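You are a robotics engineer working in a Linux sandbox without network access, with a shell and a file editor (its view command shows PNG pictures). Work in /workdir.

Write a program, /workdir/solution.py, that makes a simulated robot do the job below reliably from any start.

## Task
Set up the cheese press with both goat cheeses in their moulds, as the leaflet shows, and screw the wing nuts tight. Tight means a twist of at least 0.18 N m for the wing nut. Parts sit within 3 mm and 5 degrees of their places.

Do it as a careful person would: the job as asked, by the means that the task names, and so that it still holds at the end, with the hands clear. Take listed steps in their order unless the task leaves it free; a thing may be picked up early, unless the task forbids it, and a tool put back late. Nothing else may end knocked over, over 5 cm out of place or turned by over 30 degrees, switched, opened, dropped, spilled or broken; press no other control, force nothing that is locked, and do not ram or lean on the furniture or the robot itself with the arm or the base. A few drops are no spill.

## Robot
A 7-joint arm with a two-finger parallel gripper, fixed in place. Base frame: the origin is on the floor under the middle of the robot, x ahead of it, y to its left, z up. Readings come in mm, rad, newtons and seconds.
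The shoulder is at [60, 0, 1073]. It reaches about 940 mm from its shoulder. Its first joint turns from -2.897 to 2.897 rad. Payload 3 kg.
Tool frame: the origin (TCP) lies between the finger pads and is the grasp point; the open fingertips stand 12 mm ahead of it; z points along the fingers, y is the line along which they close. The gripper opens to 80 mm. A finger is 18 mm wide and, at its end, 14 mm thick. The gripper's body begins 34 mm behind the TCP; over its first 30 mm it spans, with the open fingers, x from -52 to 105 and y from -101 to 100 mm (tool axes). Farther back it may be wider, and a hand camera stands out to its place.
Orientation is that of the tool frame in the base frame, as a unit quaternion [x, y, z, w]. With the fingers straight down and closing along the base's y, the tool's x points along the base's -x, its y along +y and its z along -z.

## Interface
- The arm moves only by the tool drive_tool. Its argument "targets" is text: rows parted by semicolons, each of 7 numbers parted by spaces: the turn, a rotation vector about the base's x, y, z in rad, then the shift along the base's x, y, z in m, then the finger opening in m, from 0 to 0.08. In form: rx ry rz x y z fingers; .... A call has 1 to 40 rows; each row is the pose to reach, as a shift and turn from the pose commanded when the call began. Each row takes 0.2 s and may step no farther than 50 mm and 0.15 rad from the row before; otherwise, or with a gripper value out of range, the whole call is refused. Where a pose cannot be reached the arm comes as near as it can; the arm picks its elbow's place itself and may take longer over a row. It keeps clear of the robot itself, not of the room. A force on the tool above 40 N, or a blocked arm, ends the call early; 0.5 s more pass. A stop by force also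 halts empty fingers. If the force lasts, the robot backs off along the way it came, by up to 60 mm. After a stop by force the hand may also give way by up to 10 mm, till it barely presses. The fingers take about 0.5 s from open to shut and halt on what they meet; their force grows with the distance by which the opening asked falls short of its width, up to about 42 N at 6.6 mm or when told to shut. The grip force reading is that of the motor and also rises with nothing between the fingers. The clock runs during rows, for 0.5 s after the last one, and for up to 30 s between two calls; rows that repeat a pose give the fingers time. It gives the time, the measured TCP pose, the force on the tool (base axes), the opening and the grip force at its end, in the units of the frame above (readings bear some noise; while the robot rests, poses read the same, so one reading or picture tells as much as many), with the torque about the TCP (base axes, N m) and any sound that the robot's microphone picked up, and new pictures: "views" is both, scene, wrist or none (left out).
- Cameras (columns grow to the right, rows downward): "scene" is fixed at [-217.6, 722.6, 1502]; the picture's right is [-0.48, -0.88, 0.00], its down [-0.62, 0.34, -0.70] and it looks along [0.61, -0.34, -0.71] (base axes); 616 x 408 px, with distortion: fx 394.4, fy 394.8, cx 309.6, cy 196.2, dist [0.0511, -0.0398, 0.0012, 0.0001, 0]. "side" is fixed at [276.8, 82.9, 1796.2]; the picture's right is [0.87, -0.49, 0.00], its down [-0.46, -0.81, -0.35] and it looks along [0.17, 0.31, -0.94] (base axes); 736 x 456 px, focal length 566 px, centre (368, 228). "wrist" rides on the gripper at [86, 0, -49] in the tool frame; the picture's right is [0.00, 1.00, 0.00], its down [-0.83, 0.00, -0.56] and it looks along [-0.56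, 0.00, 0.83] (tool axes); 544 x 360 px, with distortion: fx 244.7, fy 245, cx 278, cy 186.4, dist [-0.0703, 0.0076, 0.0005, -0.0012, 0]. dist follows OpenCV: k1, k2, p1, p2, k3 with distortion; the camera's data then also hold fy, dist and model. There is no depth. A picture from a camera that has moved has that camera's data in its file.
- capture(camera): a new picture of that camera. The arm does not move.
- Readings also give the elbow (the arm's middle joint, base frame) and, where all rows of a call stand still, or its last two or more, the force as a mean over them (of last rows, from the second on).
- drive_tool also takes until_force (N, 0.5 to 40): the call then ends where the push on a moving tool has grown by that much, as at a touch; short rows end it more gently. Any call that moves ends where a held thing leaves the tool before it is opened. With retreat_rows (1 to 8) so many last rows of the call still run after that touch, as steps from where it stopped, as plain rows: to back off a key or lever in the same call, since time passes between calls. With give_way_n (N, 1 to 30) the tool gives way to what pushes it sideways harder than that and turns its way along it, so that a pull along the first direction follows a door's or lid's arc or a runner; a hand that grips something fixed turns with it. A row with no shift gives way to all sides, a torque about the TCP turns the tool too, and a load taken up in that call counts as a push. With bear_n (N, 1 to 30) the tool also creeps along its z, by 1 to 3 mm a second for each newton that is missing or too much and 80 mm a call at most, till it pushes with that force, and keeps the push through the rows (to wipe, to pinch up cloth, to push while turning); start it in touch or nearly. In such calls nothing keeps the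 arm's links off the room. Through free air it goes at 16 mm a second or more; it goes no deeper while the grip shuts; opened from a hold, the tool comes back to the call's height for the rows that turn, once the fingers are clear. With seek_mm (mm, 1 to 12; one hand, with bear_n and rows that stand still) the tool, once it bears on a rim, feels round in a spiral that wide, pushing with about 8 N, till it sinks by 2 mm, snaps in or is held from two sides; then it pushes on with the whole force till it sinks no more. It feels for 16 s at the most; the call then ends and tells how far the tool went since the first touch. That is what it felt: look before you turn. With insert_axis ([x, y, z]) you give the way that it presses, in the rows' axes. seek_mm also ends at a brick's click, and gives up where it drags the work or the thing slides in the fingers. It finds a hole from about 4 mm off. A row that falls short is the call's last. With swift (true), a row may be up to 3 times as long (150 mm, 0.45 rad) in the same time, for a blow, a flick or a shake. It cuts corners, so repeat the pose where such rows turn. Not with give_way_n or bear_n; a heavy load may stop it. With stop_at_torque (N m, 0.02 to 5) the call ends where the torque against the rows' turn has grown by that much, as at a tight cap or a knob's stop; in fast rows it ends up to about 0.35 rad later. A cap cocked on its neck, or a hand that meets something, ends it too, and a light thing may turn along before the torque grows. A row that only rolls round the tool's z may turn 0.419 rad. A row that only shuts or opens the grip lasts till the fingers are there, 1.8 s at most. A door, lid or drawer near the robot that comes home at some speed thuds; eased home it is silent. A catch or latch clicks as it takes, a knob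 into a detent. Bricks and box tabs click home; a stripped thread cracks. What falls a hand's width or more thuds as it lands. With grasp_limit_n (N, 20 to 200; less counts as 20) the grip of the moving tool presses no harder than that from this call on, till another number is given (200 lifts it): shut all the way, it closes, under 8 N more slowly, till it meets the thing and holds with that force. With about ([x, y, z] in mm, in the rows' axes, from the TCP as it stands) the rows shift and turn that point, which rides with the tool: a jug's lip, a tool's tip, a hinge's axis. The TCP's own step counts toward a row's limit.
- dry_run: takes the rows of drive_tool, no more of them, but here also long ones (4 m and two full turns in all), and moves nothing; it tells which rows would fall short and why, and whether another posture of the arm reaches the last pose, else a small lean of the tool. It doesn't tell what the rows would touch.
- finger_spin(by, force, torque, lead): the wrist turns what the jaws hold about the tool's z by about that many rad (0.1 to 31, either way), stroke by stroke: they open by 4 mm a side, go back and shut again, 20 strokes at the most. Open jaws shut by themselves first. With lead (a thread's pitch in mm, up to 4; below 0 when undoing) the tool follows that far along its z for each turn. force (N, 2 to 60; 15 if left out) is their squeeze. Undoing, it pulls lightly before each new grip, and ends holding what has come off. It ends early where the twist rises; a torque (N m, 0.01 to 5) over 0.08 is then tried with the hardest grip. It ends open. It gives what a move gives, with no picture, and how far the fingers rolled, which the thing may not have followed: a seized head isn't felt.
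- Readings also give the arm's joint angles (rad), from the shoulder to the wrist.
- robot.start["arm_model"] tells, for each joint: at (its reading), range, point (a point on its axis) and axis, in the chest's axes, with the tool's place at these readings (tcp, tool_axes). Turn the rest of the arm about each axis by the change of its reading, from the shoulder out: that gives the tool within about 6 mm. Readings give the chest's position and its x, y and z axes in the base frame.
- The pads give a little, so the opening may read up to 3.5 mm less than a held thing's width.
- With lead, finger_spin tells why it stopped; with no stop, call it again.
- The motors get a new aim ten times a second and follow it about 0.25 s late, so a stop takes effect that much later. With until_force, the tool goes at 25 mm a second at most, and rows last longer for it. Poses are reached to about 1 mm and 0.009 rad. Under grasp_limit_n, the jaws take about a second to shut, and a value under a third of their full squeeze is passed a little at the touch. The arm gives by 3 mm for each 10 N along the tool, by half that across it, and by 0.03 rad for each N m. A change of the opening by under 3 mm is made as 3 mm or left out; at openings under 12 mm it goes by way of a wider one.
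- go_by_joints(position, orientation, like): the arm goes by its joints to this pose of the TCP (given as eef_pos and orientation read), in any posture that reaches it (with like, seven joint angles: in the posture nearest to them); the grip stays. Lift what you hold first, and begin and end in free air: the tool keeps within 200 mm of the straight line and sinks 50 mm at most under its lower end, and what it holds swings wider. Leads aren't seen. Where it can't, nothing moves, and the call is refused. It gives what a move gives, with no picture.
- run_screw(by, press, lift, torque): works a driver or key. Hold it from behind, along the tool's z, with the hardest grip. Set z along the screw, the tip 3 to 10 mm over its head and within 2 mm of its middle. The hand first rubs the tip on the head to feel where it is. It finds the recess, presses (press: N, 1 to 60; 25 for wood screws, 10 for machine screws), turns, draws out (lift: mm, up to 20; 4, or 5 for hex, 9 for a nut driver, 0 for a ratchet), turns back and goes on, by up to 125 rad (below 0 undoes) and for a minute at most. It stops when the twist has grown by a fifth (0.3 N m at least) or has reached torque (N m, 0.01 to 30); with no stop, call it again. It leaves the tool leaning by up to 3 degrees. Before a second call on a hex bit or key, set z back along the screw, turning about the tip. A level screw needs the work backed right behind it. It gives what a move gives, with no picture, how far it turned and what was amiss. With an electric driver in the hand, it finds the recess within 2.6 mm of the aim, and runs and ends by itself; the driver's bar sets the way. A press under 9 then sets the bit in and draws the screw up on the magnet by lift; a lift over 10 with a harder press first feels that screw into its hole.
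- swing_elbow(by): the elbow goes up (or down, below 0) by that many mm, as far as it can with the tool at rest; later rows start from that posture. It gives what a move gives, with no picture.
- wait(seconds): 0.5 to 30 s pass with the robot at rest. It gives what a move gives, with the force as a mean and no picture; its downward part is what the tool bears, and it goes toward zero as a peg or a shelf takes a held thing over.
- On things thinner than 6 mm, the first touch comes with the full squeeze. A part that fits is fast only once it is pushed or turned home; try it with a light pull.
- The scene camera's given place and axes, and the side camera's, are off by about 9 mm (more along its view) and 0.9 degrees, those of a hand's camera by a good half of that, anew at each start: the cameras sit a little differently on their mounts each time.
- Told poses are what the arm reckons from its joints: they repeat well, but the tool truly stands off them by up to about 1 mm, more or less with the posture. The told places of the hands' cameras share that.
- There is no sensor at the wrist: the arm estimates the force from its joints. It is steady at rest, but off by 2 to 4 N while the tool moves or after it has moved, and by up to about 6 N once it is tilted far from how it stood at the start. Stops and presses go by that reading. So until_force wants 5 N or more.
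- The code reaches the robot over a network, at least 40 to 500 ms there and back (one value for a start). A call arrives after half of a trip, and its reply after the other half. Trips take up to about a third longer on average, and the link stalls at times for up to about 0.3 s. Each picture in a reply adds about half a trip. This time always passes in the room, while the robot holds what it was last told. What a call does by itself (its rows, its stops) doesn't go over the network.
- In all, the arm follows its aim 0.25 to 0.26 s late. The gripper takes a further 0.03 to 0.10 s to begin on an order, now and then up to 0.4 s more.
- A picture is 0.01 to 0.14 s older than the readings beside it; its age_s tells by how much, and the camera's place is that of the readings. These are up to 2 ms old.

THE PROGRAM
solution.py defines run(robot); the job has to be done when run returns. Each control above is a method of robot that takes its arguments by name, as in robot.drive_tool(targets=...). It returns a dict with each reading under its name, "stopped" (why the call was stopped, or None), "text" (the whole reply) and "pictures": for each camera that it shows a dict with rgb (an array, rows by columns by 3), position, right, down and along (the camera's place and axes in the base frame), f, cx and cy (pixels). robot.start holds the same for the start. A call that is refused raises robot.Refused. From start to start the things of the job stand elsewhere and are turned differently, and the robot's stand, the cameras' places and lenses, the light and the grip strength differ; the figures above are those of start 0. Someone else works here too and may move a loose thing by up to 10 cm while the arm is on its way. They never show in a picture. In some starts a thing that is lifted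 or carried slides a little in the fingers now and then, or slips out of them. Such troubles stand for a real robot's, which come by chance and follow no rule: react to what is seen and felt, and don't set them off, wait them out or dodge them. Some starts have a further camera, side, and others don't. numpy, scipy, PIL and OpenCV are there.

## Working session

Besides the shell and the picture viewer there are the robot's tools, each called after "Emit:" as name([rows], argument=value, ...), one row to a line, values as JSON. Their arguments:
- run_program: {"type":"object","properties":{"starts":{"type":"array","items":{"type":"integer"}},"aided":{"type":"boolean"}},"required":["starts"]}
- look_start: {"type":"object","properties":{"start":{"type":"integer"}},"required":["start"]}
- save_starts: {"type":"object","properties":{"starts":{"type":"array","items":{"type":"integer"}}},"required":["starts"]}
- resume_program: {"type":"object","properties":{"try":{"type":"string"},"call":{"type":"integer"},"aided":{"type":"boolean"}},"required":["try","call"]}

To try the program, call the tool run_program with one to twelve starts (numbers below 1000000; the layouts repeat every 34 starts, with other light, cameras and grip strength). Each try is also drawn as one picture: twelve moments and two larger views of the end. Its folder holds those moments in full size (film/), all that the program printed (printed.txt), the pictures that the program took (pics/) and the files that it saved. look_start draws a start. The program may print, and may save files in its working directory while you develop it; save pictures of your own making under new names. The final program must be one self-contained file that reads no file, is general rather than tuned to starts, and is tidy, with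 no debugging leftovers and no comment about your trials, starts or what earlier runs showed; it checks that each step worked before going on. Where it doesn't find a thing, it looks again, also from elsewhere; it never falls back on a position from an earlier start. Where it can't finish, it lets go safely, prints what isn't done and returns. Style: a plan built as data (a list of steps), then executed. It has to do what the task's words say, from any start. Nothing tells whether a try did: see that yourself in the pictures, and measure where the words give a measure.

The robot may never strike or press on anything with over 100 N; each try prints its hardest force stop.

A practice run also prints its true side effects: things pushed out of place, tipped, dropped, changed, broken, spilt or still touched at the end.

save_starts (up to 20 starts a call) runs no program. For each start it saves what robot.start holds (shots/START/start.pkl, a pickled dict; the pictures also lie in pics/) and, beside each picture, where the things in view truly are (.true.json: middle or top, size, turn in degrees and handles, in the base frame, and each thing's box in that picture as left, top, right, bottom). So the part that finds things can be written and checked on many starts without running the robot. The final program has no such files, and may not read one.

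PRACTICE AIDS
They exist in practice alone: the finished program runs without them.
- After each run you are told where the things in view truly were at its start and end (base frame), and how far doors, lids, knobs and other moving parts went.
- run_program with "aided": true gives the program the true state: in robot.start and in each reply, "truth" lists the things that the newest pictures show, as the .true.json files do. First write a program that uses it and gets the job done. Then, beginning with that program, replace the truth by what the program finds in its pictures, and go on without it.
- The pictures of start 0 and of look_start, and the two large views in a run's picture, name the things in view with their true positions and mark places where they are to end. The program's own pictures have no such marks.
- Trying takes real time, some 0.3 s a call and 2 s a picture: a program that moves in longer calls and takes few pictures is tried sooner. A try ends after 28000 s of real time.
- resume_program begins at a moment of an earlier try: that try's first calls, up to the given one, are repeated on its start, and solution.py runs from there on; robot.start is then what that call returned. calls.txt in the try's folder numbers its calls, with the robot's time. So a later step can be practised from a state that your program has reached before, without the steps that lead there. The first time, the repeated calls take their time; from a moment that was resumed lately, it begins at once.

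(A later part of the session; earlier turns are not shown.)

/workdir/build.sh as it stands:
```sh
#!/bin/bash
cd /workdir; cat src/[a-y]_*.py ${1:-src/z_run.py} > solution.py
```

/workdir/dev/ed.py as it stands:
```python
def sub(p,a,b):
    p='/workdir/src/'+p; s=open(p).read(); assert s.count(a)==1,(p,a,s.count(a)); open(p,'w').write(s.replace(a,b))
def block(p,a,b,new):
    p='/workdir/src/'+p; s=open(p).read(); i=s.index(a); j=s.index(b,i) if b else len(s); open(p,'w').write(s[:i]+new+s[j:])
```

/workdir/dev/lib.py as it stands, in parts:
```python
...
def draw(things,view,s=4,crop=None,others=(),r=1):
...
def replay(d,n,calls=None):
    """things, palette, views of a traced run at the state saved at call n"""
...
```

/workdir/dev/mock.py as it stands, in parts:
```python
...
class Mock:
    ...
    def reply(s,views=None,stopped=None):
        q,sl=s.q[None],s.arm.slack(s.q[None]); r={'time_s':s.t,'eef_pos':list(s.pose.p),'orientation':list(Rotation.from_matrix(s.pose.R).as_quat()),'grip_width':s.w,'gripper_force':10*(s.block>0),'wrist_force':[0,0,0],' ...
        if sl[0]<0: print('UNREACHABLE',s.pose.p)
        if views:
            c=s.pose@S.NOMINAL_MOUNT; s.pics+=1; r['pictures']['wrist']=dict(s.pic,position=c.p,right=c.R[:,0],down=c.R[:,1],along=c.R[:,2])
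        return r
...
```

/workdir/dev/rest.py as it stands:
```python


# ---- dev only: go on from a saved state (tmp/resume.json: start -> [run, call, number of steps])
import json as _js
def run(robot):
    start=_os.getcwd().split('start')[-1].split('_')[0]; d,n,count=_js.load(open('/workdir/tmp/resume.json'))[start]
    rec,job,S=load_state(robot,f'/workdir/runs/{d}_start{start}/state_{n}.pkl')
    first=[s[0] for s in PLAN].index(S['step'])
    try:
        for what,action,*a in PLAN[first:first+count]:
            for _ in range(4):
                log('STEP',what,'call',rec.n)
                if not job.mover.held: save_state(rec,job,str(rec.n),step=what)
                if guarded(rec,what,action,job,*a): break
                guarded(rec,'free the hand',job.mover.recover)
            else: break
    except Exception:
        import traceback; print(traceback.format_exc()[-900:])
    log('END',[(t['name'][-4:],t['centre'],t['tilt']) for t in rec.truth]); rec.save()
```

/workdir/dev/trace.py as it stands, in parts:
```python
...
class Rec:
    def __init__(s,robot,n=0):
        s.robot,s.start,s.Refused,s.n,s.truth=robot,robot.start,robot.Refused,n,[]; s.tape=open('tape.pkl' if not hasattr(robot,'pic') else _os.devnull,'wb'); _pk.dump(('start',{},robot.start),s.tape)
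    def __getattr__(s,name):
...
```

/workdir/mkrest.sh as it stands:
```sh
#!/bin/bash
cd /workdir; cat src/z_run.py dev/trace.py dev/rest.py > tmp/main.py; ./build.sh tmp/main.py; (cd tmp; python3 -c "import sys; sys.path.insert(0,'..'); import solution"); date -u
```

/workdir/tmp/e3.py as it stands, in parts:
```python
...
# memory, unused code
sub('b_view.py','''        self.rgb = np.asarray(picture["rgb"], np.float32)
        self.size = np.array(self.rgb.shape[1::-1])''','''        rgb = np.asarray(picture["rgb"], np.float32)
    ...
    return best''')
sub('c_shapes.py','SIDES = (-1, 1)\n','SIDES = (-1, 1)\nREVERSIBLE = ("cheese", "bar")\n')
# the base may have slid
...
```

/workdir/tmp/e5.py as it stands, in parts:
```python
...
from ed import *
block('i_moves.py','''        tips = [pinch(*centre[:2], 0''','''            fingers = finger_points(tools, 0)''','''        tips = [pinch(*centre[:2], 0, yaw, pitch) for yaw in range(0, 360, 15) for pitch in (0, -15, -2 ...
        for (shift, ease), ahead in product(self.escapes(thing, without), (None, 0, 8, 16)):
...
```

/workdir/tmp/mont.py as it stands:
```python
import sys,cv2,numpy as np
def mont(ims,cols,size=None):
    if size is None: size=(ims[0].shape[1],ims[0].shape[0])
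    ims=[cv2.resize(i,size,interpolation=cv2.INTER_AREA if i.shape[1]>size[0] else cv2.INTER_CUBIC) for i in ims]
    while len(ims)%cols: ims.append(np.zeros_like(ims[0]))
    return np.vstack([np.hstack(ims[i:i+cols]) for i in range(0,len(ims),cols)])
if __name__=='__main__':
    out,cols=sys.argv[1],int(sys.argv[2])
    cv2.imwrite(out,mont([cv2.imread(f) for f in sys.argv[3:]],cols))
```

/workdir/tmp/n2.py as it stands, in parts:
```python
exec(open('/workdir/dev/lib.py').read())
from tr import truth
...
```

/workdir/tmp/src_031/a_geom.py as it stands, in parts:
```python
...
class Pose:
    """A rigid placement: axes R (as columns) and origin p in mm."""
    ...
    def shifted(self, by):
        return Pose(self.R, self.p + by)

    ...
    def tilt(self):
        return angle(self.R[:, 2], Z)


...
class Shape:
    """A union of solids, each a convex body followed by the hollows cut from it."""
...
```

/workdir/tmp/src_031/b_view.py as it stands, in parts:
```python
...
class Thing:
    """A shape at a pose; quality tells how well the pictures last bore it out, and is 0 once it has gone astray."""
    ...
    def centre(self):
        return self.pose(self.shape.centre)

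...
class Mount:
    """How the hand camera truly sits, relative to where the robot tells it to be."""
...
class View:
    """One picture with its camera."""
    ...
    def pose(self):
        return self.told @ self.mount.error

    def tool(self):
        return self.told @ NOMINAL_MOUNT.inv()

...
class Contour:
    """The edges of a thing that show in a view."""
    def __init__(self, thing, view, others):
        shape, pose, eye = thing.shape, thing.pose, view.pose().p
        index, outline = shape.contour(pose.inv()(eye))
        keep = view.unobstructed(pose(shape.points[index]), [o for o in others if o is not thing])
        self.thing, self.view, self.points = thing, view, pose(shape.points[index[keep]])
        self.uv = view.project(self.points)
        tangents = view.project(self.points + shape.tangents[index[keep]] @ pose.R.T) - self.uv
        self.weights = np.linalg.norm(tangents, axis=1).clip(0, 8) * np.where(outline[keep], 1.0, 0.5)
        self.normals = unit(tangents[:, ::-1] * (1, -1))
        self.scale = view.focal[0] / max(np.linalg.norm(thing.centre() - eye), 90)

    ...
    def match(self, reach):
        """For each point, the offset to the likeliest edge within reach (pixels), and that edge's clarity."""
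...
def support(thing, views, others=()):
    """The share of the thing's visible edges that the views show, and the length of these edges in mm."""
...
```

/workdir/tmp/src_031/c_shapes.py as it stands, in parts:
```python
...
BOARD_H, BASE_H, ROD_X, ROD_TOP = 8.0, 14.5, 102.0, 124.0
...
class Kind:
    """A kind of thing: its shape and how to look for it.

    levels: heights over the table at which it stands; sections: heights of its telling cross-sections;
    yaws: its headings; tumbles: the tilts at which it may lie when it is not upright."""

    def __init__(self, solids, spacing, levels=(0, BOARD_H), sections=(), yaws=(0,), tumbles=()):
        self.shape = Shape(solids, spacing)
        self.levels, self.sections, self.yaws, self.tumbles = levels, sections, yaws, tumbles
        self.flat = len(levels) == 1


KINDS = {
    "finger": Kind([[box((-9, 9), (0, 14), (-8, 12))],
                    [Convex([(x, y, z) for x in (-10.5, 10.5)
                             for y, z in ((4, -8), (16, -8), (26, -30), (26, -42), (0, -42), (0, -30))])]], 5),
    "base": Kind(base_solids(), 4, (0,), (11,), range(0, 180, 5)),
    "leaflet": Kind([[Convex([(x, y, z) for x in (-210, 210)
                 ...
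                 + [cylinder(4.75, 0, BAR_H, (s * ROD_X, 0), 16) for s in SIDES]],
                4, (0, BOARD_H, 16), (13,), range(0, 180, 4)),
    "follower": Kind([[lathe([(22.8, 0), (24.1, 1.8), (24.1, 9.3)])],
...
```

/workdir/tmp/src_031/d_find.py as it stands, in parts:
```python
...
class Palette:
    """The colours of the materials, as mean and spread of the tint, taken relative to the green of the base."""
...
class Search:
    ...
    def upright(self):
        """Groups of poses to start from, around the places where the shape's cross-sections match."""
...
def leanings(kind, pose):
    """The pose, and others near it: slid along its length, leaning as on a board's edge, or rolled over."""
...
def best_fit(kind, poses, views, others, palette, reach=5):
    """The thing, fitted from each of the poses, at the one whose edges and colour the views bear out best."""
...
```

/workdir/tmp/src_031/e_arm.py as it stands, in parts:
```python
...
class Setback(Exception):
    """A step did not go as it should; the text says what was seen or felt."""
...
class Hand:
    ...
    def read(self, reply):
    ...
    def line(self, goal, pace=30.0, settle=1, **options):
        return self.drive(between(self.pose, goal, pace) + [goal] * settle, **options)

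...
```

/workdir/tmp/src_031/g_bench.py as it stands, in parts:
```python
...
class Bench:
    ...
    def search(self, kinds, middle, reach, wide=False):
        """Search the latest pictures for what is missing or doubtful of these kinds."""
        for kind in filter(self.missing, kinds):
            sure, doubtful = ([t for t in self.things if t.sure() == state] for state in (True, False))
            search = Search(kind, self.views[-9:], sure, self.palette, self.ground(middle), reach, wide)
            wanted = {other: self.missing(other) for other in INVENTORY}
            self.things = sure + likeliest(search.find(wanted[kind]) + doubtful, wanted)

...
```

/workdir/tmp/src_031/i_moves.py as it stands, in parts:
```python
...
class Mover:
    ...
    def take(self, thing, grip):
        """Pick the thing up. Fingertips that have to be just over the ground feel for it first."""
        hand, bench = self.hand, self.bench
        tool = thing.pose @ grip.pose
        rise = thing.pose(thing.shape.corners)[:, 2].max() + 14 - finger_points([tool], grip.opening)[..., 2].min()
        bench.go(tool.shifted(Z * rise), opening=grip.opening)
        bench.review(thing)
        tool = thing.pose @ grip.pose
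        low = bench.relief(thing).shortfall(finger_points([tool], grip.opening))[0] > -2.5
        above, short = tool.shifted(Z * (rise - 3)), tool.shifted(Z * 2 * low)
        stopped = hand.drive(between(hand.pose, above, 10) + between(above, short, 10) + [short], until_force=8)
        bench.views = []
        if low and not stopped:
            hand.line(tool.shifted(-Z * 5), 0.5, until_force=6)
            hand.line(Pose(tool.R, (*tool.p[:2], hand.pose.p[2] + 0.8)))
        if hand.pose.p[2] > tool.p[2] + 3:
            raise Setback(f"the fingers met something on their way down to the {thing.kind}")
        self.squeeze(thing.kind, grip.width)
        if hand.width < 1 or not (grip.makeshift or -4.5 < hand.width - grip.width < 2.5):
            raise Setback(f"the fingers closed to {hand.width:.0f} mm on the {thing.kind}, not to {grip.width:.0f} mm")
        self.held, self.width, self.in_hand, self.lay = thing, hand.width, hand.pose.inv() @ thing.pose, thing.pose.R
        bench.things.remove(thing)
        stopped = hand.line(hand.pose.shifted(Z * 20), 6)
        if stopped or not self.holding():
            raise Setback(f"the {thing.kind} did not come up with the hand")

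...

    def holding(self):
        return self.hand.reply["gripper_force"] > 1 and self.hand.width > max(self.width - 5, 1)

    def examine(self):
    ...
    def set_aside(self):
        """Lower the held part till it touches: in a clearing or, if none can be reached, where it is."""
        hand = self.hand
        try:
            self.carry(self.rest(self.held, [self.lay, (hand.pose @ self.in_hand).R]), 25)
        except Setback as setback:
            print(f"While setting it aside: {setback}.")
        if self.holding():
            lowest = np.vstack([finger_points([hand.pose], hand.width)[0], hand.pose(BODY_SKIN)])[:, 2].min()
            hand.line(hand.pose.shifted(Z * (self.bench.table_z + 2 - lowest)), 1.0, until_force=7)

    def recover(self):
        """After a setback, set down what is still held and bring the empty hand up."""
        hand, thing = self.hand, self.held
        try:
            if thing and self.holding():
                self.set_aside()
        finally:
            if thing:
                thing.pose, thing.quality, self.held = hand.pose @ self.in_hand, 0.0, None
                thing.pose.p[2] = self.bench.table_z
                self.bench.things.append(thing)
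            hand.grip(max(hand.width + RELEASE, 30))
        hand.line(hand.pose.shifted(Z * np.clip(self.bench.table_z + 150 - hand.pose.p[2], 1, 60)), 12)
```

```bash
cd /workdir && python3 - <<'E'
import sys; sys.path.insert(0,'dev')
from ed import *
sub('i_moves.py','''    def holding(self):
        return self.hand.reply["gripper_force"] > 1 and self.hand.width > max(self.width - 5, 1)
''','''    def gripping(self):
        return self.hand.reply["gripper_force"] > 1 and self.hand.width > 1

    def holding(self):
        """Whether the part is between the fingers, and by the faces at which it was taken."""
        return self.gripping() and self.hand.width > self.width - 5
''')
sub('i_moves.py','''        if self.holding():
            lowest =''','''        if self.gripping():
            lowest =''')
sub('i_moves.py','''            if thing and self.holding():
                self.set_aside()''','''            if thing and self.gripping():
                self.set_aside()''')
sub('i_moves.py','''            raise Setback(f"the {thing.kind} did not come up with the hand")''','''            raise Setback(f"the {thing.kind} did not come up as it was held")''')
sub('i_moves.py','''hand.line(tool.shifted(-Z * 5), 0.5, until_force=6)''','''hand.line(tool.shifted(-Z * 5), 0.35, until_force=6)''')
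E
cat > tmp/c1.py <<'E'
exec(open('/workdir/dev/lib.py').read())
th,P,V,T=replay('031_start33',150,[151,152,153,154])
bar=[t for t in th if t.kind=='bar'][0]; others=[t for t in th if t is not bar]
print(V.keys(),bar.pose.tilt(),bar.centre())
views=[V[151],V[max(V)]]
trials=[Thing('bar',p) for p in leanings('bar',bar.pose)]
for reaches,keep in (((5,3.75,3.5),6),((3.5,3,2,1.4,1,1),6)):
    for t in trials:
        fit([t],views,others,reaches); t.s=support(t,views,others)[0]; t.m=P.match(t,views,others); t.quality=t.s*min(1,t.m/.5)**.5
    first=trials[0]
    print('first',first.quality,first.pose.tilt(),first.centre())
    trials=sorted(trials,key=lambda t:-t.quality)[:keep]
    for t in trials: print('%.2f s%.2f m%.2f tilt %.0f'%(t.quality,t.s,t.m,t.pose.tilt()),t.centre())
ims=[draw([t],v,2) for t in (trials[0],bar) for v in views]
cv2.imwrite('/workdir/tmp/c1.png',np.vstack([np.hstack(ims[:2]),np.hstack(ims[2:])])[::1,::1])
E
python3 tmp/c1.py
```

```text
Traceback (most recent call last):
  File "/workdir/tmp/c1.py", line 2, in <module>
    th,P,V,T=replay('031_start33',150,[151,152,153,154])
             ~~~~~~^^^^^^^^^^^^^^^^^^^^^^^^^^^^^^^^^^^^^
  File "<string>", line 33, in replay
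  File "<string>", line 22, in loadtape
FileNotFoundError: [Errno 2] No such file or directory: '/workdir/runs/031_start33/tape.pkl'
```

```bash
cd /workdir && ls runs/031_start33 | tr '\n' ' '; ls runs/031_*/tape.pkl; ls runs/031_start33/pics | tail -40 | tr '\n' ' '; cat runs/031_start33/pics/$(ls runs/031_start33/pics | grep json | tail -1)
```

```text
calls.txt film film.png log.txt pics printed.txt solution.py state_108.pkl state_122.pkl state_148.pkl state_150.pkl state_159.pkl state_161.pkl state_17.pkl state_218.pkl state_220.pkl state_222.pkl state_224.pkl state_231.pkl state_233.pkl state_249.pkl state_251.pkl state_264.pkl state_28.pkl state_43.pkl state_56.pkl state_75.pkl state_86.pkl state_97.pkl 265_wrist.json 265_wrist.png 268_wrist.json 268_wrist.png 269_wrist.json 269_wrist.png 270_wrist.json 270_wrist.png 275_wrist.json 275_wrist.png 278_wrist.json 278_wrist.png 279_wrist.json 279_wrist.png 280_wrist.json 280_wrist.png 284_wrist.json 284_wrist.png 285_wrist.json 285_wrist.png 288_wrist.json 288_wrist.png 289_wrist.json 289_wrist.png 290_wrist.json 290_wrist.png 292_wrist.json 292_wrist.png 294_wrist.json 294_wrist.png 297_wrist.json 297_wrist.png 298_wrist.json 298_wrist.png 299_wrist.json 299_wrist.png 301_wrist.json 301_wrist.png 308_wrist.json 308_wrist.png {"position": [574.1, 629.5, 907.8], "right": [-0.5872, -0.7409, -0.326], "down": [-0.7995, 0.4679, 0.3767], "along": [-0.1265, 0.4818, -0.8671], "f": 244.7, "cx": 278.0, "cy": 186.4, "fy": 245.0, "dist": [-0.0703, 0.0076, 0.0005, -0.0012, 0], "model": "radial", "age_s": 0.055}ls: cannot access 'runs/031_*/tape.pkl': No such file or directory
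```

```bash
cd /workdir && cat >> dev/lib.py <<'E'
import json,re
def pics_at(d,n,calls):
    """things, palette and the pictures taken at these calls, found by the logged TCP"""
    S=pickle.load(open(f'/workdir/runs/{d}/state_{n}.pkl','rb')); M=Mount(); M.error=Pose(*S['mount']); P=Palette(); P.green=S['green']; P.tints=S['tints']
    th=[]
    for k,R,p,q,_ in S['things']:
        t=Thing(k,Pose(R,p)); t.quality=q; th.append(t)
    L=open(f'/workdir/runs/{d}/log.txt').read(); J=[(f,json.load(open(f))) for f in sorted(glob.glob(f'/workdir/runs/{d}/pics/*_wrist.json'))]; V=[]
    tcp=np.array([(Pose(np.c_[j['right'],j['down'],j['along']],j['position'])@NOMINAL_MOUNT.inv()).p for f,j in J]); num=np.array([int(f.split('/')[-1][:3]) for f,j in J])
    for c in calls:
        m=re.search(r'#%d .*? t\d+ \[(.*?)\].* w([0-9.]+) g'%c,L); i=np.argmin(np.linalg.norm(tcp-np.array(m[1].split(),float),axis=1)+np.abs(num-c*1.15)*0.02); f,j=J[i]
        V.append(View(dict(j,rgb=cv2.imread(f[:-4]+'png')[...,::-1]),M,float(m[2])))
    return th,P,V
E
sed -i "s/^th,P,V,T=replay.*/th,P,views=pics_at('031_start33',150,[151,153])/; /^views=/d; s/print(V.keys(),/print(/" tmp/c1.py; python3 tmp/c1.py
```

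```text
1.266701509622506 [444.529 759.48  746.649]
first 0.613223140451842 2.5587924114077767 [444.87  758.682 747.028]
0.64 s0.64 m0.74 tilt 39 [445.762 759.078 756.11 ]
0.64 s0.64 m0.74 tilt 38 [445.756 759.04  755.972]
0.64 s0.64 m0.76 tilt 6 [444.681 758.486 747.229]
0.63 s0.63 m0.77 tilt 5 [444.741 758.542 747.161]
0.63 s0.63 m0.77 tilt 4 [444.803 758.585 747.082]
0.63 s0.63 m0.77 tilt 4 [444.78  758.578 747.135]
first 0.6473161688649436 39.662859250319165 [445.59  759.381 757.034]
0.65 s0.65 m0.75 tilt 40 [445.59  759.381 757.034]
0.65 s0.65 m0.75 tilt 40 [445.587 759.38  757.016]
0.63 s0.63 m0.77 tilt 7 [444.733 758.665 747.064]
0.63 s0.63 m0.77 tilt 7 [444.742 758.667 747.04 ]
0.63 s0.63 m0.77 tilt 7 [444.741 758.667 747.041]
0.63 s0.63 m0.77 tilt 7 [444.748 758.665 747.032]
```

View /workdir/tmp/c1.png

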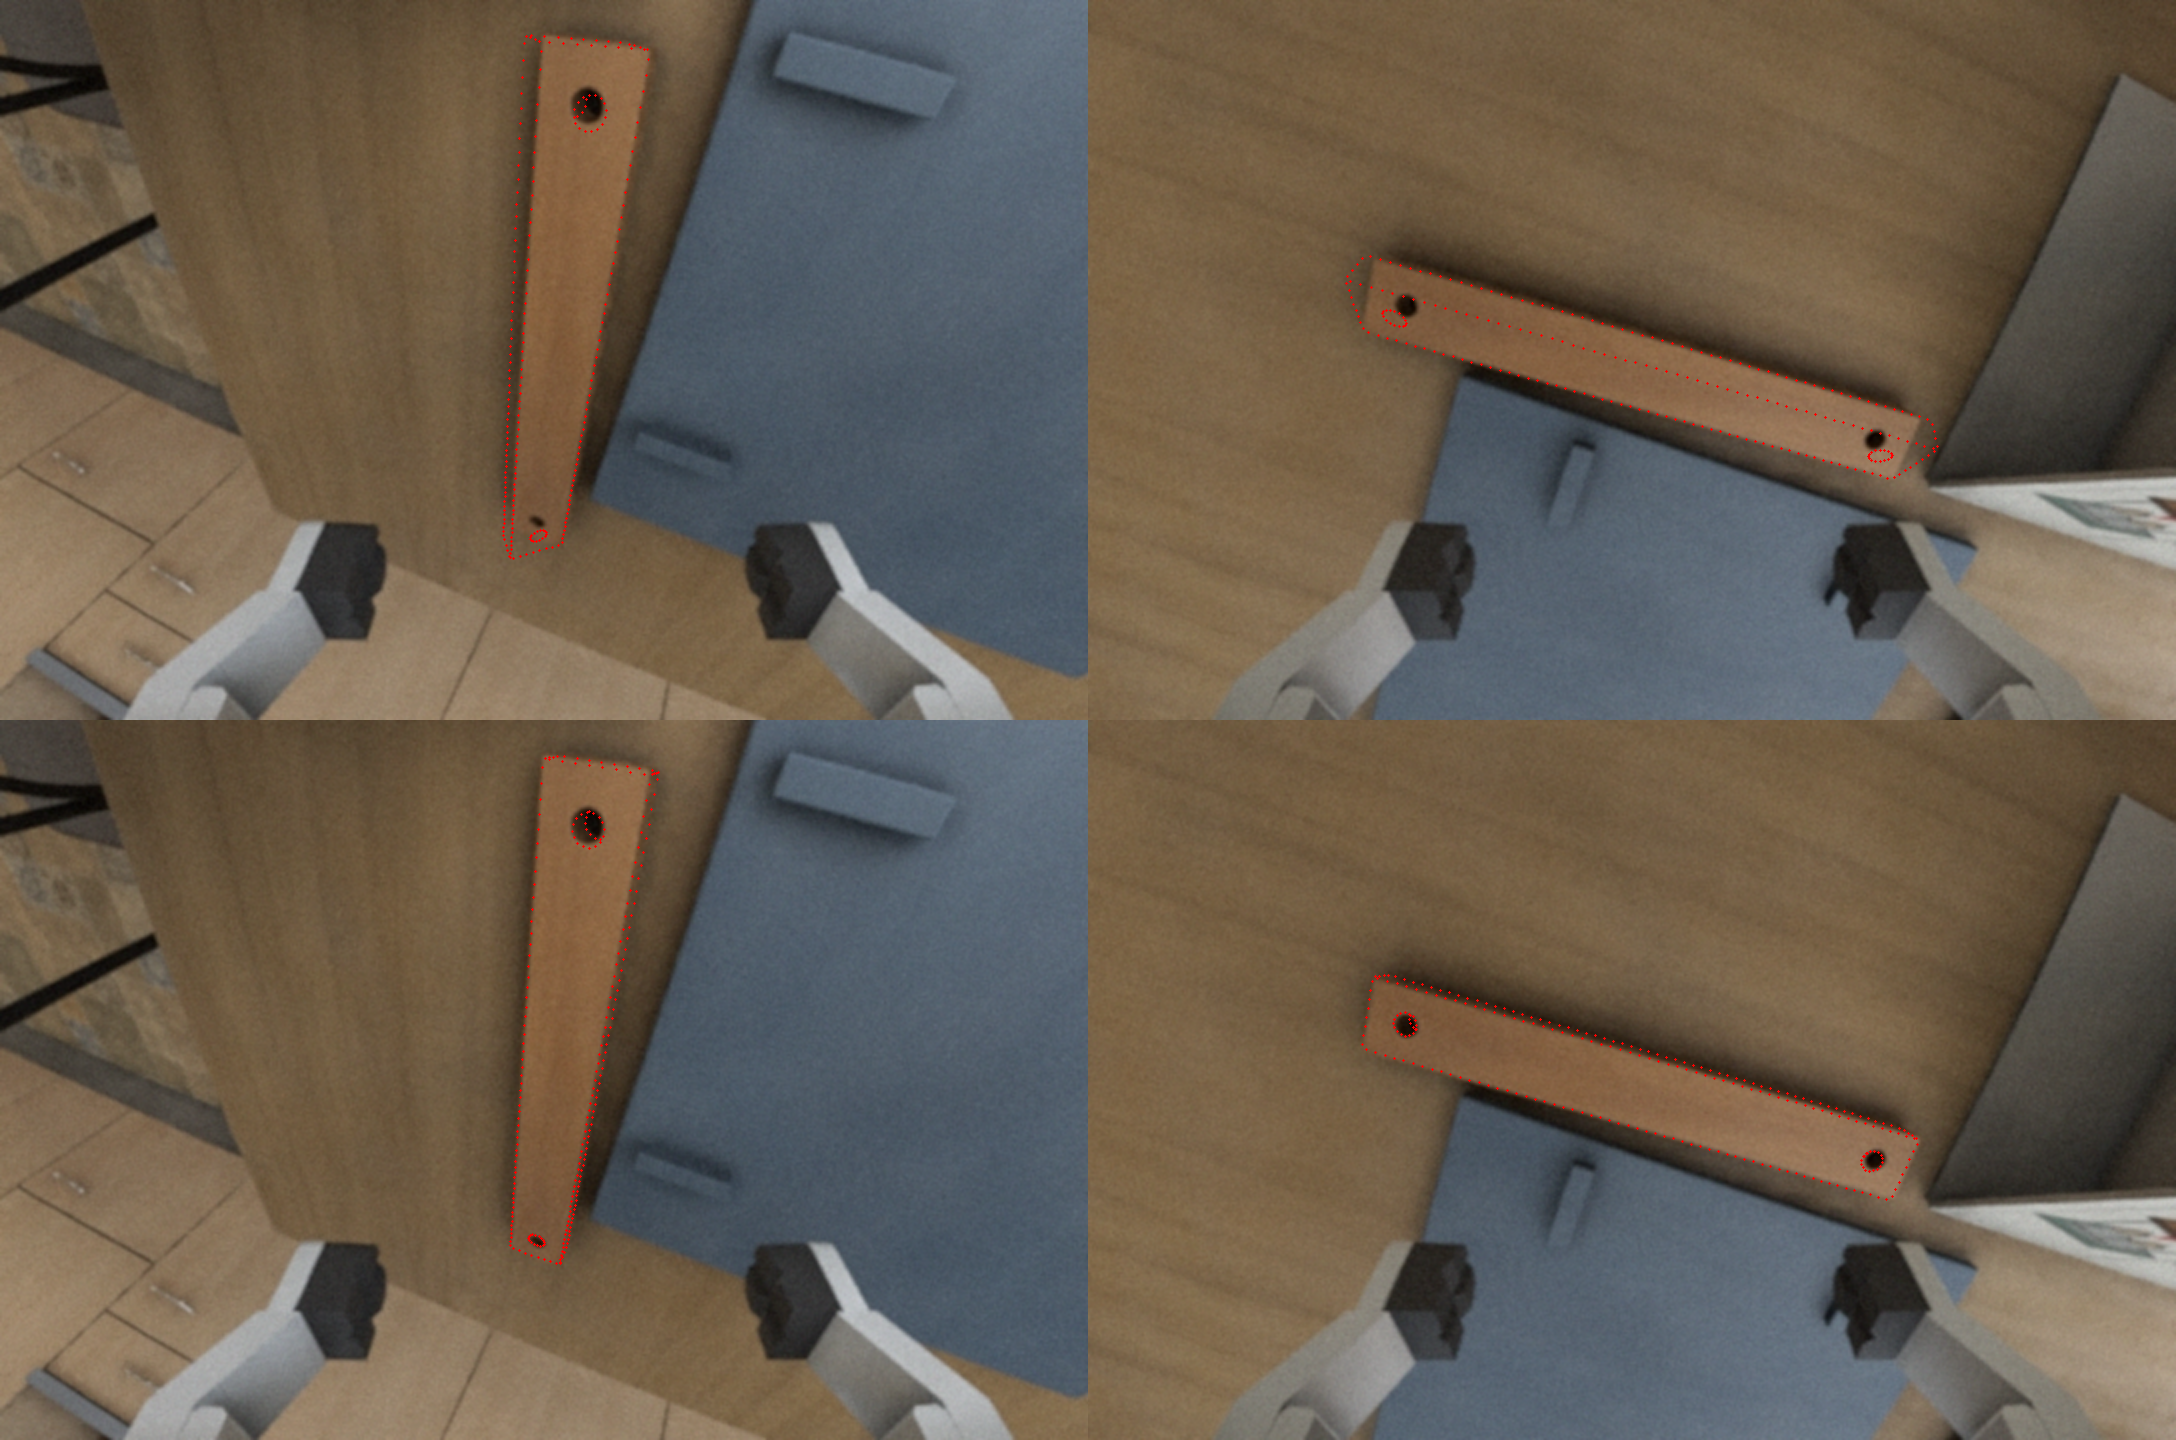

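```bash
cd /workdir && cat > tmp/c2.py <<'E'
exec(open('/workdir/dev/lib.py').read())
W=[1]
_ci=Contour.__init__
def ci(s,thing,view,others):
    _ci(s,thing,view,others)
    if thing.kind=='bar' and len(s.points):
        q=thing.pose.inv()(s.points); s.weights=s.weights*np.where((np.abs(np.abs(q[:,0])-102)<6)&(np.abs(q[:,1])<6),W[0],1)
Contour.__init__=ci
for d in sorted(glob.glob('/workdir/runs/031_*')+glob.glob('/workdir/runs/026_*')):
    d=d.split('/')[-1]; L=open(f'/workdir/runs/{d}/log.txt').read().split('\n'); n=None
    for l in L:
        if 'STEP' in l: n=int(l.split()[-1]) if 'lay the bar' in l else None; calls=[]
        elif n and 'REFOUND' in l: n=None
        elif n and "'wrist'" in l: calls.append(int(l.split()[1][1:]))
        elif n and 'swing' in l: calls[-1]=int(l.split()[1][1:])
        elif n and 'INSPECT bar' in l:
            c,e=[np.array(x.split(),float) for x in (re.search(r'q[0-9.]+ \[(.*?)\]',l)[1],re.search(r'err\[(.*?)\]',l)[1])]; tt=l.split('/')[-1]
            th,P,views=pics_at(d,n,calls[-2:]); bar=[t for t in th if t.kind=='bar'][0]; others=[t for t in th if t is not bar]; out=[]
            for W[0] in (1,4,8):
                f=best_fit('bar',leanings('bar',bar.pose),views,others,P); out.append('q%.2f t%4.1f e%s'%(f.quality,f.pose.tilt(),np.round(f.centre()-(c-e),1)))
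            print(d,n,'true',tt,' | '.join(out)); n=None
E
OMP_NUM_THREADS=1 python3 tmp/c2.py
```

```text
026_start11 100 true 18 q0.83 t17.4 e[ 0.8 -1.1  0.7] | q0.80 t17.7 e[ 0.8 -1.1  0.6] | q0.78 t18.1 e[ 0.8 -1.1  0.5]
026_start22 116 true 0 q0.87 t 0.1 e[ 0.3 -0.4 -0.3] | q0.88 t 0.1 e[ 0.3 -0.4 -0.3] | q0.89 t 0.2 e[ 0.3 -0.4 -0.3]
026_start23 114 true 0 q0.94 t 0.1 e[ 0.7 -1.2 -0.1] | q0.92 t 0.1 e[ 0.7 -1.1 -0.1] | q0.90 t 0.1 e[ 0.7 -1.1 -0.2]
026_start24 116 true 0 q0.93 t 0.1 e[0.2 0.2 0.2] | q0.93 t 0.1 e[0.2 0.3 0.2] | q0.93 t 0.1 e[0.2 0.3 0.2]
026_start25 105 true 0 q0.90 t 0.9 e[-0.1 -0.   0.1] | q0.90 t 0.9 e[-0.1 -0.   0.1] | q0.90 t 0.9 e[-0.1 -0.1  0.1]
026_start26 104 true 0 q0.90 t 0.1 e[ 1.8  0.  -0.2] | q0.90 t 0.1 e[ 1.8  0.  -0.2] | q0.89 t 0.1 e[ 1.8  0.  -0.2]
026_start27 110 true 0 q0.93 t 0.4 e[ 0.5 -0.1 -0.2] | q0.92 t 0.3 e[ 0.5 -0.  -0.2] | q0.91 t 0.1 e[ 0.4  0.  -0.2]
026_start28 109 true 0 q0.88 t 0.1 e[0.8 0.2 0.1] | q0.87 t 0.1 e[0.8 0.2 0.1] | q0.86 t 0.1 e[0.8 0.2 0.1]
026_start30 134 true 0 q0.92 t 0.5 e[ 0.1 -1.  -0.5] | q0.90 t 0.5 e[ 0.1 -1.  -0.5] | q0.89 t 0.5 e[ 0.  -0.9 -0.4]
026_start31 189 true 0 q0.89 t 1.3 e[ 0.4 -0.4  0.7] | q0.89 t 1.0 e[ 0.4 -0.3  0.6] | q0.89 t 0.9 e[ 0.4 -0.3  0.6]
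026_start32 121 true 8 q0.89 t 7.6 e[-0.5 -0.8  0.2] | q0.88 t 7.4 e[-0.5 -0.8  0.2] | q0.88 t 7.2 e[-0.4 -0.7  0.2]
026_start33 118 true 27 q0.88 t27.9 e[1.9 0.1 0.3] | q0.88 t27.8 e[1.9 0.  0.3] | q0.87 t27.8 e[1.9 0.  0.3]
026_start33 140 true 90 q0.90 t88.6 e[ 1.3 -0.1  0.1] | q0.90 t88.5 e[ 1.3 -0.1  0.1] | q0.90 t88.5 e[ 1.3 -0.1  0.2]
026_start33 144 true 90 q0.90 t88.8 e[ 1.6 -0.2  0. ] | q0.90 t88.8 e[ 1.5 -0.2  0.1] | q0.90 t88.8 e[ 1.5 -0.1  0.1]
026_start33 148 true 90 q0.90 t88.7 e[ 1.4 -0.  -0. ] | q0.90 t88.7 e[ 1.4 -0.  -0. ] | q0.90 t88.7 e[1.4 0.  0. ]
031_start10 113 true 0 q0.93 t 0.3 e[ 0.1 -0.9 -0.4] | q0.92 t 0.3 e[ 0.  -0.8 -0.4] | q0.91 t 0.3 e[ 0.  -0.7 -0.4]
031_start23 140 true 0 q0.94 t 0.1 e[ 0.4 -1.2 -0.8] | q0.93 t 0.1 e[ 0.4 -1.2 -0.8] | q0.93 t 0.0 e[ 0.4 -1.2 -0.8]
031_start24 99 true 0 q0.93 t 0.3 e[0.2 0.3 0.1] | q0.93 t 0.2 e[0.2 0.3 0. ] | q0.93 t 0.2 e[0.2 0.3 0. ]
031_start28 94 true 0 q0.88 t 0.5 e[0.7 0.2 0.3] | q0.87 t 0.5 e[0.7 0.2 0.3] | q0.86 t 0.5 e[0.7 0.2 0.3]
031_start33 108 true 27 q0.87 t27.7 e[ 2.1 -0.1  0. ] | q0.87 t27.7 e[ 2.1 -0.1  0.1] | q0.86 t27.7 e[ 2.2 -0.1  0.1]
031_start33 150 true 0 q0.65 t39.7 e[ 1.6  0.4 10. ] | q0.65 t 5.3 e[ 0.8 -0.4 -0. ] | q0.66 t 0.8 e[ 1.1 -0.2 -0.2]
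031_start33 161 true 0 q0.47 t75.3 e[-1.1 -4.8 16.4] | q0.43 t75.4 e[-2.6 -5.3 11.2] | q0.46 t75.4 e[-2.6 -5.3 11.1]
031_start33 220 true 0 q0.65 t 7.1 e[ 0.7 -0.3  0.3] | q0.66 t 0.6 e[ 1.  -0.2 -0.4] | q0.68 t 0.2 e[ 1.1 -0.2 -0.3]
031_start33 224 true 0 q0.65 t39.3 e[ 1.4  0.6 10. ] | q0.67 t 8.7 e[ 0.9 -0.7  0.3] | q0.67 t 4.3 e[ 1.1 -0.5 -0.1]
031_start33 251 true 0 q0.65 t39.4 e[ 1.4  0.5 10.1] | q0.67 t 9.3 e[ 0.7 -0.8  0.4] | q0.66 t 0.1 e[ 1.2 -0.2 -0.3]
031_start4 121 true 0 q0.86 t 0.1 e[-0.8  0.3 -0.4] | q0.86 t 0.2 e[-0.8  0.3 -0.4] | q0.86 t 0.2 e[-0.8  0.3 -0.4]
031_start42 115 true 4 q0.91 t 3.8 e[ 1.2 -1.  -1.3] | q0.91 t 3.8 e[ 1.2 -1.  -1.3] | q0.91 t 3.8 e[ 1.2 -1.  -1.2]
031_start43 109 true 26 q0.92 t27.3 e[-0.   0.5 -0.4] | q0.92 t27.3 e[-0.1  0.5 -0.4] | q0.91 t27.2 e[-0.1  0.5 -0.4]
031_start53 141 true 0 q0.82 t 1.4 e[-1.   1.   0.1] | q0.82 t 1.1 e[-1.  1. -0.] | q0.81 t 0.9 e[-1.   1.  -0.1]
031_start53 217 true 0 q0.80 t 0.1 e[-0.1  0.6 -0.2] | q0.81 t 0.2 e[-0.1  0.6 -0.2] | q0.83 t 0.2 e[-0.1  0.6 -0.1]
031_start6 113 true 0 q0.86 t 1.2 e[ 0.7  0.9 -1. ] | q0.86 t 1.0 e[ 0.7  0.9 -0.9] | q0.86 t 0.8 e[ 0.6  0.9 -0.8]
```

```bash
cd /workdir && python3 - <<'E'
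import sys; sys.path.insert(0,'dev')
from ed import *
sub('b_view.py','''        self.weights = np.linalg.norm(tangents, axis=1).clip(0, 8) * np.where(outline[keep], 1.0, 0.5)
''','''        worth = np.where(outline, 1.0, np.where(shape.inner[index], KINDS[thing.kind].hollows, 0.5))
        self.weights = np.linalg.norm(tangents, axis=1).clip(0, 8) * worth[keep]
''')
sub('c_shapes.py','''    yaws: its headings; tumbles: the tilts at which it may lie when it is not upright."""

    def __init__(self, solids, spacing, levels=(0, BOARD_H), sections=(), yaws=(0,), tumbles=()):
        self.shape = Shape(solids, spacing)
''','''    yaws: its headings; tumbles: the tilts at which it may lie when it is not upright;
    hollows: how much the edges of its hollows count, where its outline counts 1."""

    def __init__(self, solids, spacing, levels=(0, BOARD_H), sections=(), yaws=(0,), tumbles=(), hollows=0.5):
        self.shape, self.hollows = Shape(solids, spacing), hollows
''')
sub('c_shapes.py','''4, (0, BOARD_H, 16), (13,), range(0, 180, 4)),''','''4, (0, BOARD_H, 16), (13,), range(0, 180, 4), hollows=4.0),''')
E
cat tmp/f2.py | head -30; ls runs/02[46]*/tape.pkl 2>/dev/null | head -30
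```

```text
# survey replay on tapes: search with the recorded far views, compare with truth
import sys; sys.path.insert(0,'/workdir/dev')
import lib,re,os
from lib import *
NM={'cheese press base':'base','whey pan':'pan','cheese mould':'mould','fresh goat cheese':'cheese','wooden follower':'follower','pressure bar':'bar','wing nut':'nut'}
for d in sys.argv[1:]:
    d=os.path.basename(d); L=open(f'runs/{d}/log.txt').read(); n=int(re.search(r'STEP set the pan on the base call (\d+)',L).group(1))
    th,P,V,T=replay(d,n); views=list(V.values())[:7]; truth=[x for r in T[1:9] for x in r[2].get('truth',[])]
    b=Bench.__new__(Bench); b.palette,b.views,b.table_z,b.base=P,views,740.,th[0]; th[0].quality=.8; b.things=[th[0]]; t0=time.time()
    fit([th[0]],list(V.values()),reaches=(3,2,1.5,1,1),mount=views[0].mount)
    b.search(INVENTORY,b.base.pose(Y*40),(570,330)); out=[]
    for t in b.things[1:]:
        c=[np.linalg.norm(x['centre']-t.centre()) for x in truth if NM.get(x['name'])==t.kind]
        if t.quality<0.58 or (c and min(c)>3.5): out.append('%s q%.2f e%.1f'%(t.kind,t.quality,min(c) if c else 0))
    print(d,'%.0fs'%(time.time()-t0),[k for k in INVENTORY if b.missing(k)],out,flush=True)
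runs/024_start0/tape.pkl
runs/024_start10/tape.pkl
runs/024_start12/tape.pkl
runs/024_start13/tape.pkl
runs/024_start14/tape.pkl
runs/024_start15/tape.pkl
runs/024_start16/tape.pkl
runs/024_start17/tape.pkl
runs/024_start18/tape.pkl
runs/024_start21/tape.pkl
runs/024_start4/tape.pkl
runs/024_start7/tape.pkl
runs/026_start11/tape.pkl
runs/026_start22/tape.pkl
runs/026_start23/tape.pkl
runs/026_start25/tape.pkl
runs/026_start26/tape.pkl
runs/026_start27/tape.pkl
runs/026_start28/tape.pkl
runs/026_start30/tape.pkl
runs/026_start31/tape.pkl
runs/026_start32/tape.pkl
runs/026_start33/tape.pkl
```

```bash
cd /workdir && sed -i "s/if not hasattr(robot,'pic') else/if type(robot).__name__!='Mock' else/" dev/trace.py && export OMP_NUM_THREADS=1 OPENBLAS_NUM_THREADS=1 && (python3 tmp/f2.py runs/024_start{0,12,13,14,15,16,17,18,21,4,7} > tmp/f2a.txt 2>&1 & python3 tmp/f2.py runs/026_start{11,22,23,25,26,27,28,30,31,32,33} > tmp/f2b.txt 2>&1; wait); cat tmp/f2a.txt tmp/f2b.txt
```

```text
024_start0 30s [] []
024_start12 28s [] []
024_start13 37s [] []
024_start14 34s [] []
024_start15 31s [] []
024_start16 34s [] []
024_start17 32s [] []
024_start18 36s [] []
024_start21 30s [] []
024_start4 34s [] ['mould q0.83 e6.1', 'mould q0.76 e4.1']
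024_start7 35s [] []
026_start11 30s [] ['pan q0.58 e2.5']
026_start22 31s [] []
026_start23 36s [] ['pan q0.65 e3.7']
026_start25 36s [] []
026_start26 32s [] ['pan q0.62 e5.4', 'follower q0.80 e4.3']
026_start27 35s [] []
026_start28 30s [] ['pan q0.62 e3.5']
026_start30 35s [] []
026_start31 32s [] []
026_start32 32s [] ['mould q0.84 e4.9']
026_start33 36s ['nut'] ['pan q0.60 e4.3', 'nut q0.49 e10.3']
```

```bash
cd /workdir && echo '{"33":["031",108,1]}' > tmp/resume.json && ./mkrest.sh
```

```text
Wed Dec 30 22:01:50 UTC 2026
```

Emit:
resume_program(try="031_start33", call=108, aided=true)

```text
start 33: the program ran to its end; ended at 495 s after 50 calls; force stops 0; side effects: none; picture: runs/033_start33/film.png
truly, at the start (base frame, mm): cheese press base middle [552.0, 373.0, 802.0], turned -53.0 degrees; whey pan middle [301.0, 522.0, 757.0], turned 108.0 degrees; cheese mould middle [320.0, 712.0, 775.0], turned -47.0 degrees; fresh goat cheese middle [669.0, 188.0, 765.0], turned -45.0 degrees; wooden follower middle [705.0, 248.0, 768.0], turned -47.0 degrees; cheese mould middle [390.0, 599.0, 775.0], turned -36.0 degrees; fresh goat cheese middle [733.0, 125.0, 765.0], turned -45.0 degrees; wooden follower middle [880.0, 181.0, 765.0], turned 7.0 degrees; pressure bar middle [424.0, 743.0, 758.0], turned 147.0 degrees; wing nut middle [749.0, 353.0, 749.0], turned 56.0 degrees; wing nut middle [773.0, 309.0, 757.0], turned 85.0 degrees; mould board middle [371.0, 613.0, 748.0], turned -46.0 degrees
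truly, at the end (base frame, mm): cheese press base middle [552.0, 373.0, 802.0], turned -53.0 degrees; whey pan middle [553.0, 373.0, 764.0], turned 128.0 degrees; cheese mould middle [578.0, 340.0, 786.0], turned -171.0 degrees; fresh goat cheese middle [529.0, 405.0, 780.0], turned -44.0 degrees; wooden follower middle [529.0, 407.0, 817.0], turned 22.0 degrees; cheese mould middle [528.0, 407.0, 786.0], turned -128.0 degrees; fresh goat cheese middle [579.0, 338.0, 780.0], turned -2.0 degrees; wooden follower middle [578.0, 339.0, 817.0], turned -85.0 degrees; pressure bar middle [552.0, 373.0, 844.0], turned -53.0 degrees; wing nut middle [749.0, 353.0, 749.0], turned 56.0 degrees; wing nut middle [772.0, 306.0, 757.0], turned 85.0 degrees; cheese press leaflet middle [753.0, 570.0, 873.0], turned -45.0 degrees; curd board middle [754.0, 210.0, 744.0], turned -45.0 degrees; mould board middle [378.0, 616.0, 748.0], turned -45.0 degrees
Trying to lay the bar over the rods: the bar did not come up as it was held.
Looking for the bar again.
Moving the bar to where it can be taken.
Looking for the bar again.
```

```bash
cd /workdir && F='s/stopped in row/SR/; s/the force on the tool changed by as much as was asked.*/force/; s/; the commanded.*//'; cat runs/033_start33/log.txt | sed "$F" | grep -v "views': 'wrist'} t.*w[78][09]\.\|swing" | cut -c1-170 | head -70
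```

```text
 316 STEP lay the bar over the rods call 108
 328 INSPECT bar True q0.87 [425.9 742.8 758.2] d[1.1 -1.1 2.2] r[4.7 -3.0 -0.3] tilt 28 roll -3 err[1.9 -0.2 0.2] tilt 27.7/27
 343 CHOOSE bar rest w32 o46 c29.1 makeshift lean 19
 363 #113 drive 37 {'views': 'wrist'} t358 [338.3 799.4 812.8] F[0.0 -1.5 -0.3] M0.03 w46.1 g0.0 q3 -0.39 q7 1.51 
 365 REFIT bar q0.89 d[-0.0 -0.0 -0.0] r[-0.1 0.1 0.0] err[1.9 -0.2 0.2] tilt 27.8/27
 368 #116 drive 7 {'until_force': 8} t362 [339.3 799.8 766.6] F[-0.6 0.5 0.3] M0.04 w46.1 g0.1 q3 -0.20 q7 1.58 
 371 #117 drive 23 {'until_force': 6} t366 [339.2 799.1 763.1] F[-1.6 -2.0 0.9] M0.02 w46.1 g0.6 q3 -0.20 q7 1.58 SR 19: force
 372 #118 drive 2  t368 [338.6 800.2 763.7] F[-0.2 -1.0 -0.1] M0.00 w46.1 g0.0 q3 -0.20 q7 1.59 
 374 #119 drive 2 {'grasp_limit_n': 200} t369 [339.0 800.6 764.5] F[1.2 -1.4 2.3] M0.03 w31.0 g26.6 q3 -0.20 q7 1.59 
 376 #120 drive 5  t370 [337.8 799.6 783.0] F[0.3 -0.2 -0.3] M-0.02 w14.0 g27.5 q3 -0.20 q7 1.57 
 376 SETBACK the bar did not come up as it was held
 391 #121 drive 26 {'views': 'wrist'} t377 [349.5 514.7 799.0] F[-1.1 0.7 -0.3] M0.23 w14.0 g27.1 q3 0.07 q7 -0.74 
 410 #122 drive 40 {'until_force': 7} t385 [349.4 514.3 766.9] F[0.9 -1.2 -1.1] M0.05 w14.0 g26.9 q3 0.07 q7 -0.74 SR 37: force
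 411 #123 drive 2  t386 [349.6 515.4 768.6] F[-0.3 1.2 2.6] M0.03 w29.9 g0.0 q3 0.07 q7 -0.74 
 413 #124 drive 6  t388 [349.6 514.7 826.2] F[-1.1 -0.1 0.1] M0.03 w29.9 g0.1 q3 0.09 q7 -0.73 
 413 STEP lay the bar over the rods call 124
 433 REFOUND bar q0.00 [331.6 618.3 762.8] tilt 90 roll 0
 442 INSPECT bar True q0.84 [331.2 618.0 762.6] d[-0.5 -0.3 -0.2] r[0.2 0.0 -0.1] tilt 90 roll 0 err[1.2 0.0 -0.4] tilt 89.7/90
 450 INSPECT bar True q0.80 [331.0 618.3 762.3] d[-0.1 0.2 -0.3] r[0.1 0.1 -0.1] tilt 90 roll 0 err[1.0 0.3 -0.7] tilt 89.6/90
 451 NOCHOICE bar
 462 #134 drive 33 {'views': 'wrist'} t431 [331.7 617.3 813.2] F[-0.1 -0.8 0.4] M0.19 w0.0 g20.1 q3 -0.40 q7 0.91 
 465 REFIT bar q0.91 d[0.4 0.5 1.1] r[-0.2 -0.9 0.1] err[1.4 0.7 0.3] tilt 90.4/90
 466 #137 drive 4 {'until_force': 8} t434 [330.4 618.3 790.5] F[-1.4 0.0 1.3] M0.06 w0.0 g19.9 q3 -0.26 q7 0.98 
 469 #138 drive 15 {'until_force': 6} t436 [330.7 618.3 790.2] F[-1.4 0.7 1.6] M0.05 w0.0 g19.9 q3 -0.26 q7 0.99 SR 9: force
 472 #139 drive 6  t438 [330.6 618.0 790.4] F[-2.3 -0.5 5.0] M0.05 w0.0 g20.2 q3 -0.26 q7 0.99 
 477 #140 drive 16 {'until_force': 12} t442 [278.5 587.9 787.7] F[-0.5 0.6 -0.7] M0.04 w0.0 g20.8 q3 -0.26 q7 1.03 
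 478 #141 drive 1  t443 [278.7 587.7 791.3] F[-2.0 -0.3 0.1] M0.10 w0.0 g20.0 q3 -0.26 q7 1.03 
 479 #142 drive 5  t444 [278.6 587.9 836.5] F[-1.3 -1.6 -1.0] M0.05 w0.0 g19.4 q3 -0.28 q7 1.06 
 488 INSPECT bar False q0.80 [287.8 593.5 763.3] d[0.0 0.0 0.0] r[0.0 0.0 0.0] tilt 90 roll -0 err[-34.2 -15.5 8.3] tilt 90.4/180
 504 REFOUND bar q0.00 [322.9 609.2 754.9] tilt 0 roll 0
 515 INSPECT bar True q0.87 [322.8 609.5 754.8] d[-0.0 0.3 -0.1] r[-0.0 -0.6 -0.1] tilt 1 roll -0 err[0.8 0.5 -0.2] tilt 0.8/180
 517 CHOOSE bar final w30 o44 c2.7  lean 1
 524 #150 drive 16 {'views': 'wrist'} t478 [327.0 594.2 788.4] F[-0.8 -1.9 -0.1] M0.10 w43.9 g0.0 q3 0.07 q7 -0.58 
 524 REFIT bar q0.91 d[-0.0 -0.5 0.5] r[0.3 0.0 0.1] err[0.8 -0.1 0.3] tilt 0.8/180
 526 #151 drive 5 {'until_force': 8} t480 [325.4 593.8 763.3] F[0.1 -1.2 -0.6] M0.09 w43.9 g0.1 q3 0.07 q7 -0.58 
 527 #152 drive 2 {'grasp_limit_n': 200} t482 [325.4 593.8 763.3] F[0.0 -1.1 -0.4] M0.10 w29.5 g27.3 q3 0.07 q7 -0.58 
 529 #153 drive 5  t483 [325.8 593.1 783.4] F[-1.4 -1.1 -0.3] M-0.03 w29.5 g27.6 q3 0.08 q7 -0.58 
 538 #154 drive 20 {'views': 'wrist'} t489 [561.3 360.4 860.5] F[-0.5 0.4 -0.9] M0.08 w29.5 g27.3 q3 0.03 q7 -1.58 
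 538 EXAM q0.87 d[0.2 0.9 0.7] r[0.1 2.0 -0.2]
 538 REFIT base q0.75 d[-0.2 0.0 0.0] r[-0.0 0.0 0.2] err[0.7 -0.3 0.1] tilt 0.1/0
 539 #155 drive 1  t490 [561.6 360.3 860.1] F[0.1 -1.0 0.0] M0.13 w29.5 g27.0 q3 0.06 q7 -1.62 
 545 #156 drive 11 {'until_force': 8.0} t492 [562.7 360.5 852.4] F[-0.9 -0.3 2.0] M0.13 w29.5 g26.8 q3 0.06 q7 -1.62 SR 11: force
 545 LETGO gap 0.3 lean 2
 547 #157 drive 2  t494 [561.6 360.2 851.3] F[-0.7 0.4 0.8] M0.01 w40.3 g0.1 q3 0.06 q7 -1.62 
 549 #158 drive 5 {'views': 'wrist'} t495 [561.3 359.7 896.6] F[-1.2 -0.3 0.8] M0.05 w40.3 g0.0 q3 0.07 q7 -1.62 
 549 REFIT bar q0.77 d[0.3 0.0 0.1] r[-0.3 -0.1 -0.2] err[1.0 -0.2 0.2] tilt 0.3/180
 549 SEATED bar 0 True q0.87 [0.1 0.3 0.1] tilt 0.3
 549 END [('base', [552.0, 373.0, 802.0], 0), (' pan', [553.0, 373.0, 764.0], 0), ('ould', [578.0, 340.0, 786.0], 0), ('eese', [529.0, 405.0, 780.0], 0), ('ower', [529.0,
 549 RSS 205
```

```bash
cd /workdir && ls runs/033_start33/pics/*.png | tail -6 | tr '\n' ' '; python3 - <<'E'
import cv2,glob,numpy as np
f=sorted(glob.glob('/workdir/runs/033_start33/pics/*wrist.png'))
ims=[cv2.imread(x) for x in (f[-5],f[-4],f[-2],f[-1])]
cv2.imwrite('/workdir/tmp/v.png',np.vstack([np.hstack(ims[:2]),np.hstack(ims[2:])]))
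E
```

```text
runs/033_start33/pics/182_wrist.png runs/033_start33/pics/183_wrist.png runs/033_start33/pics/184_wrist.png runs/033_start33/pics/185_wrist.png runs/033_start33/pics/190_wrist.png runs/033_start33/pics/194_wrist.png 
```

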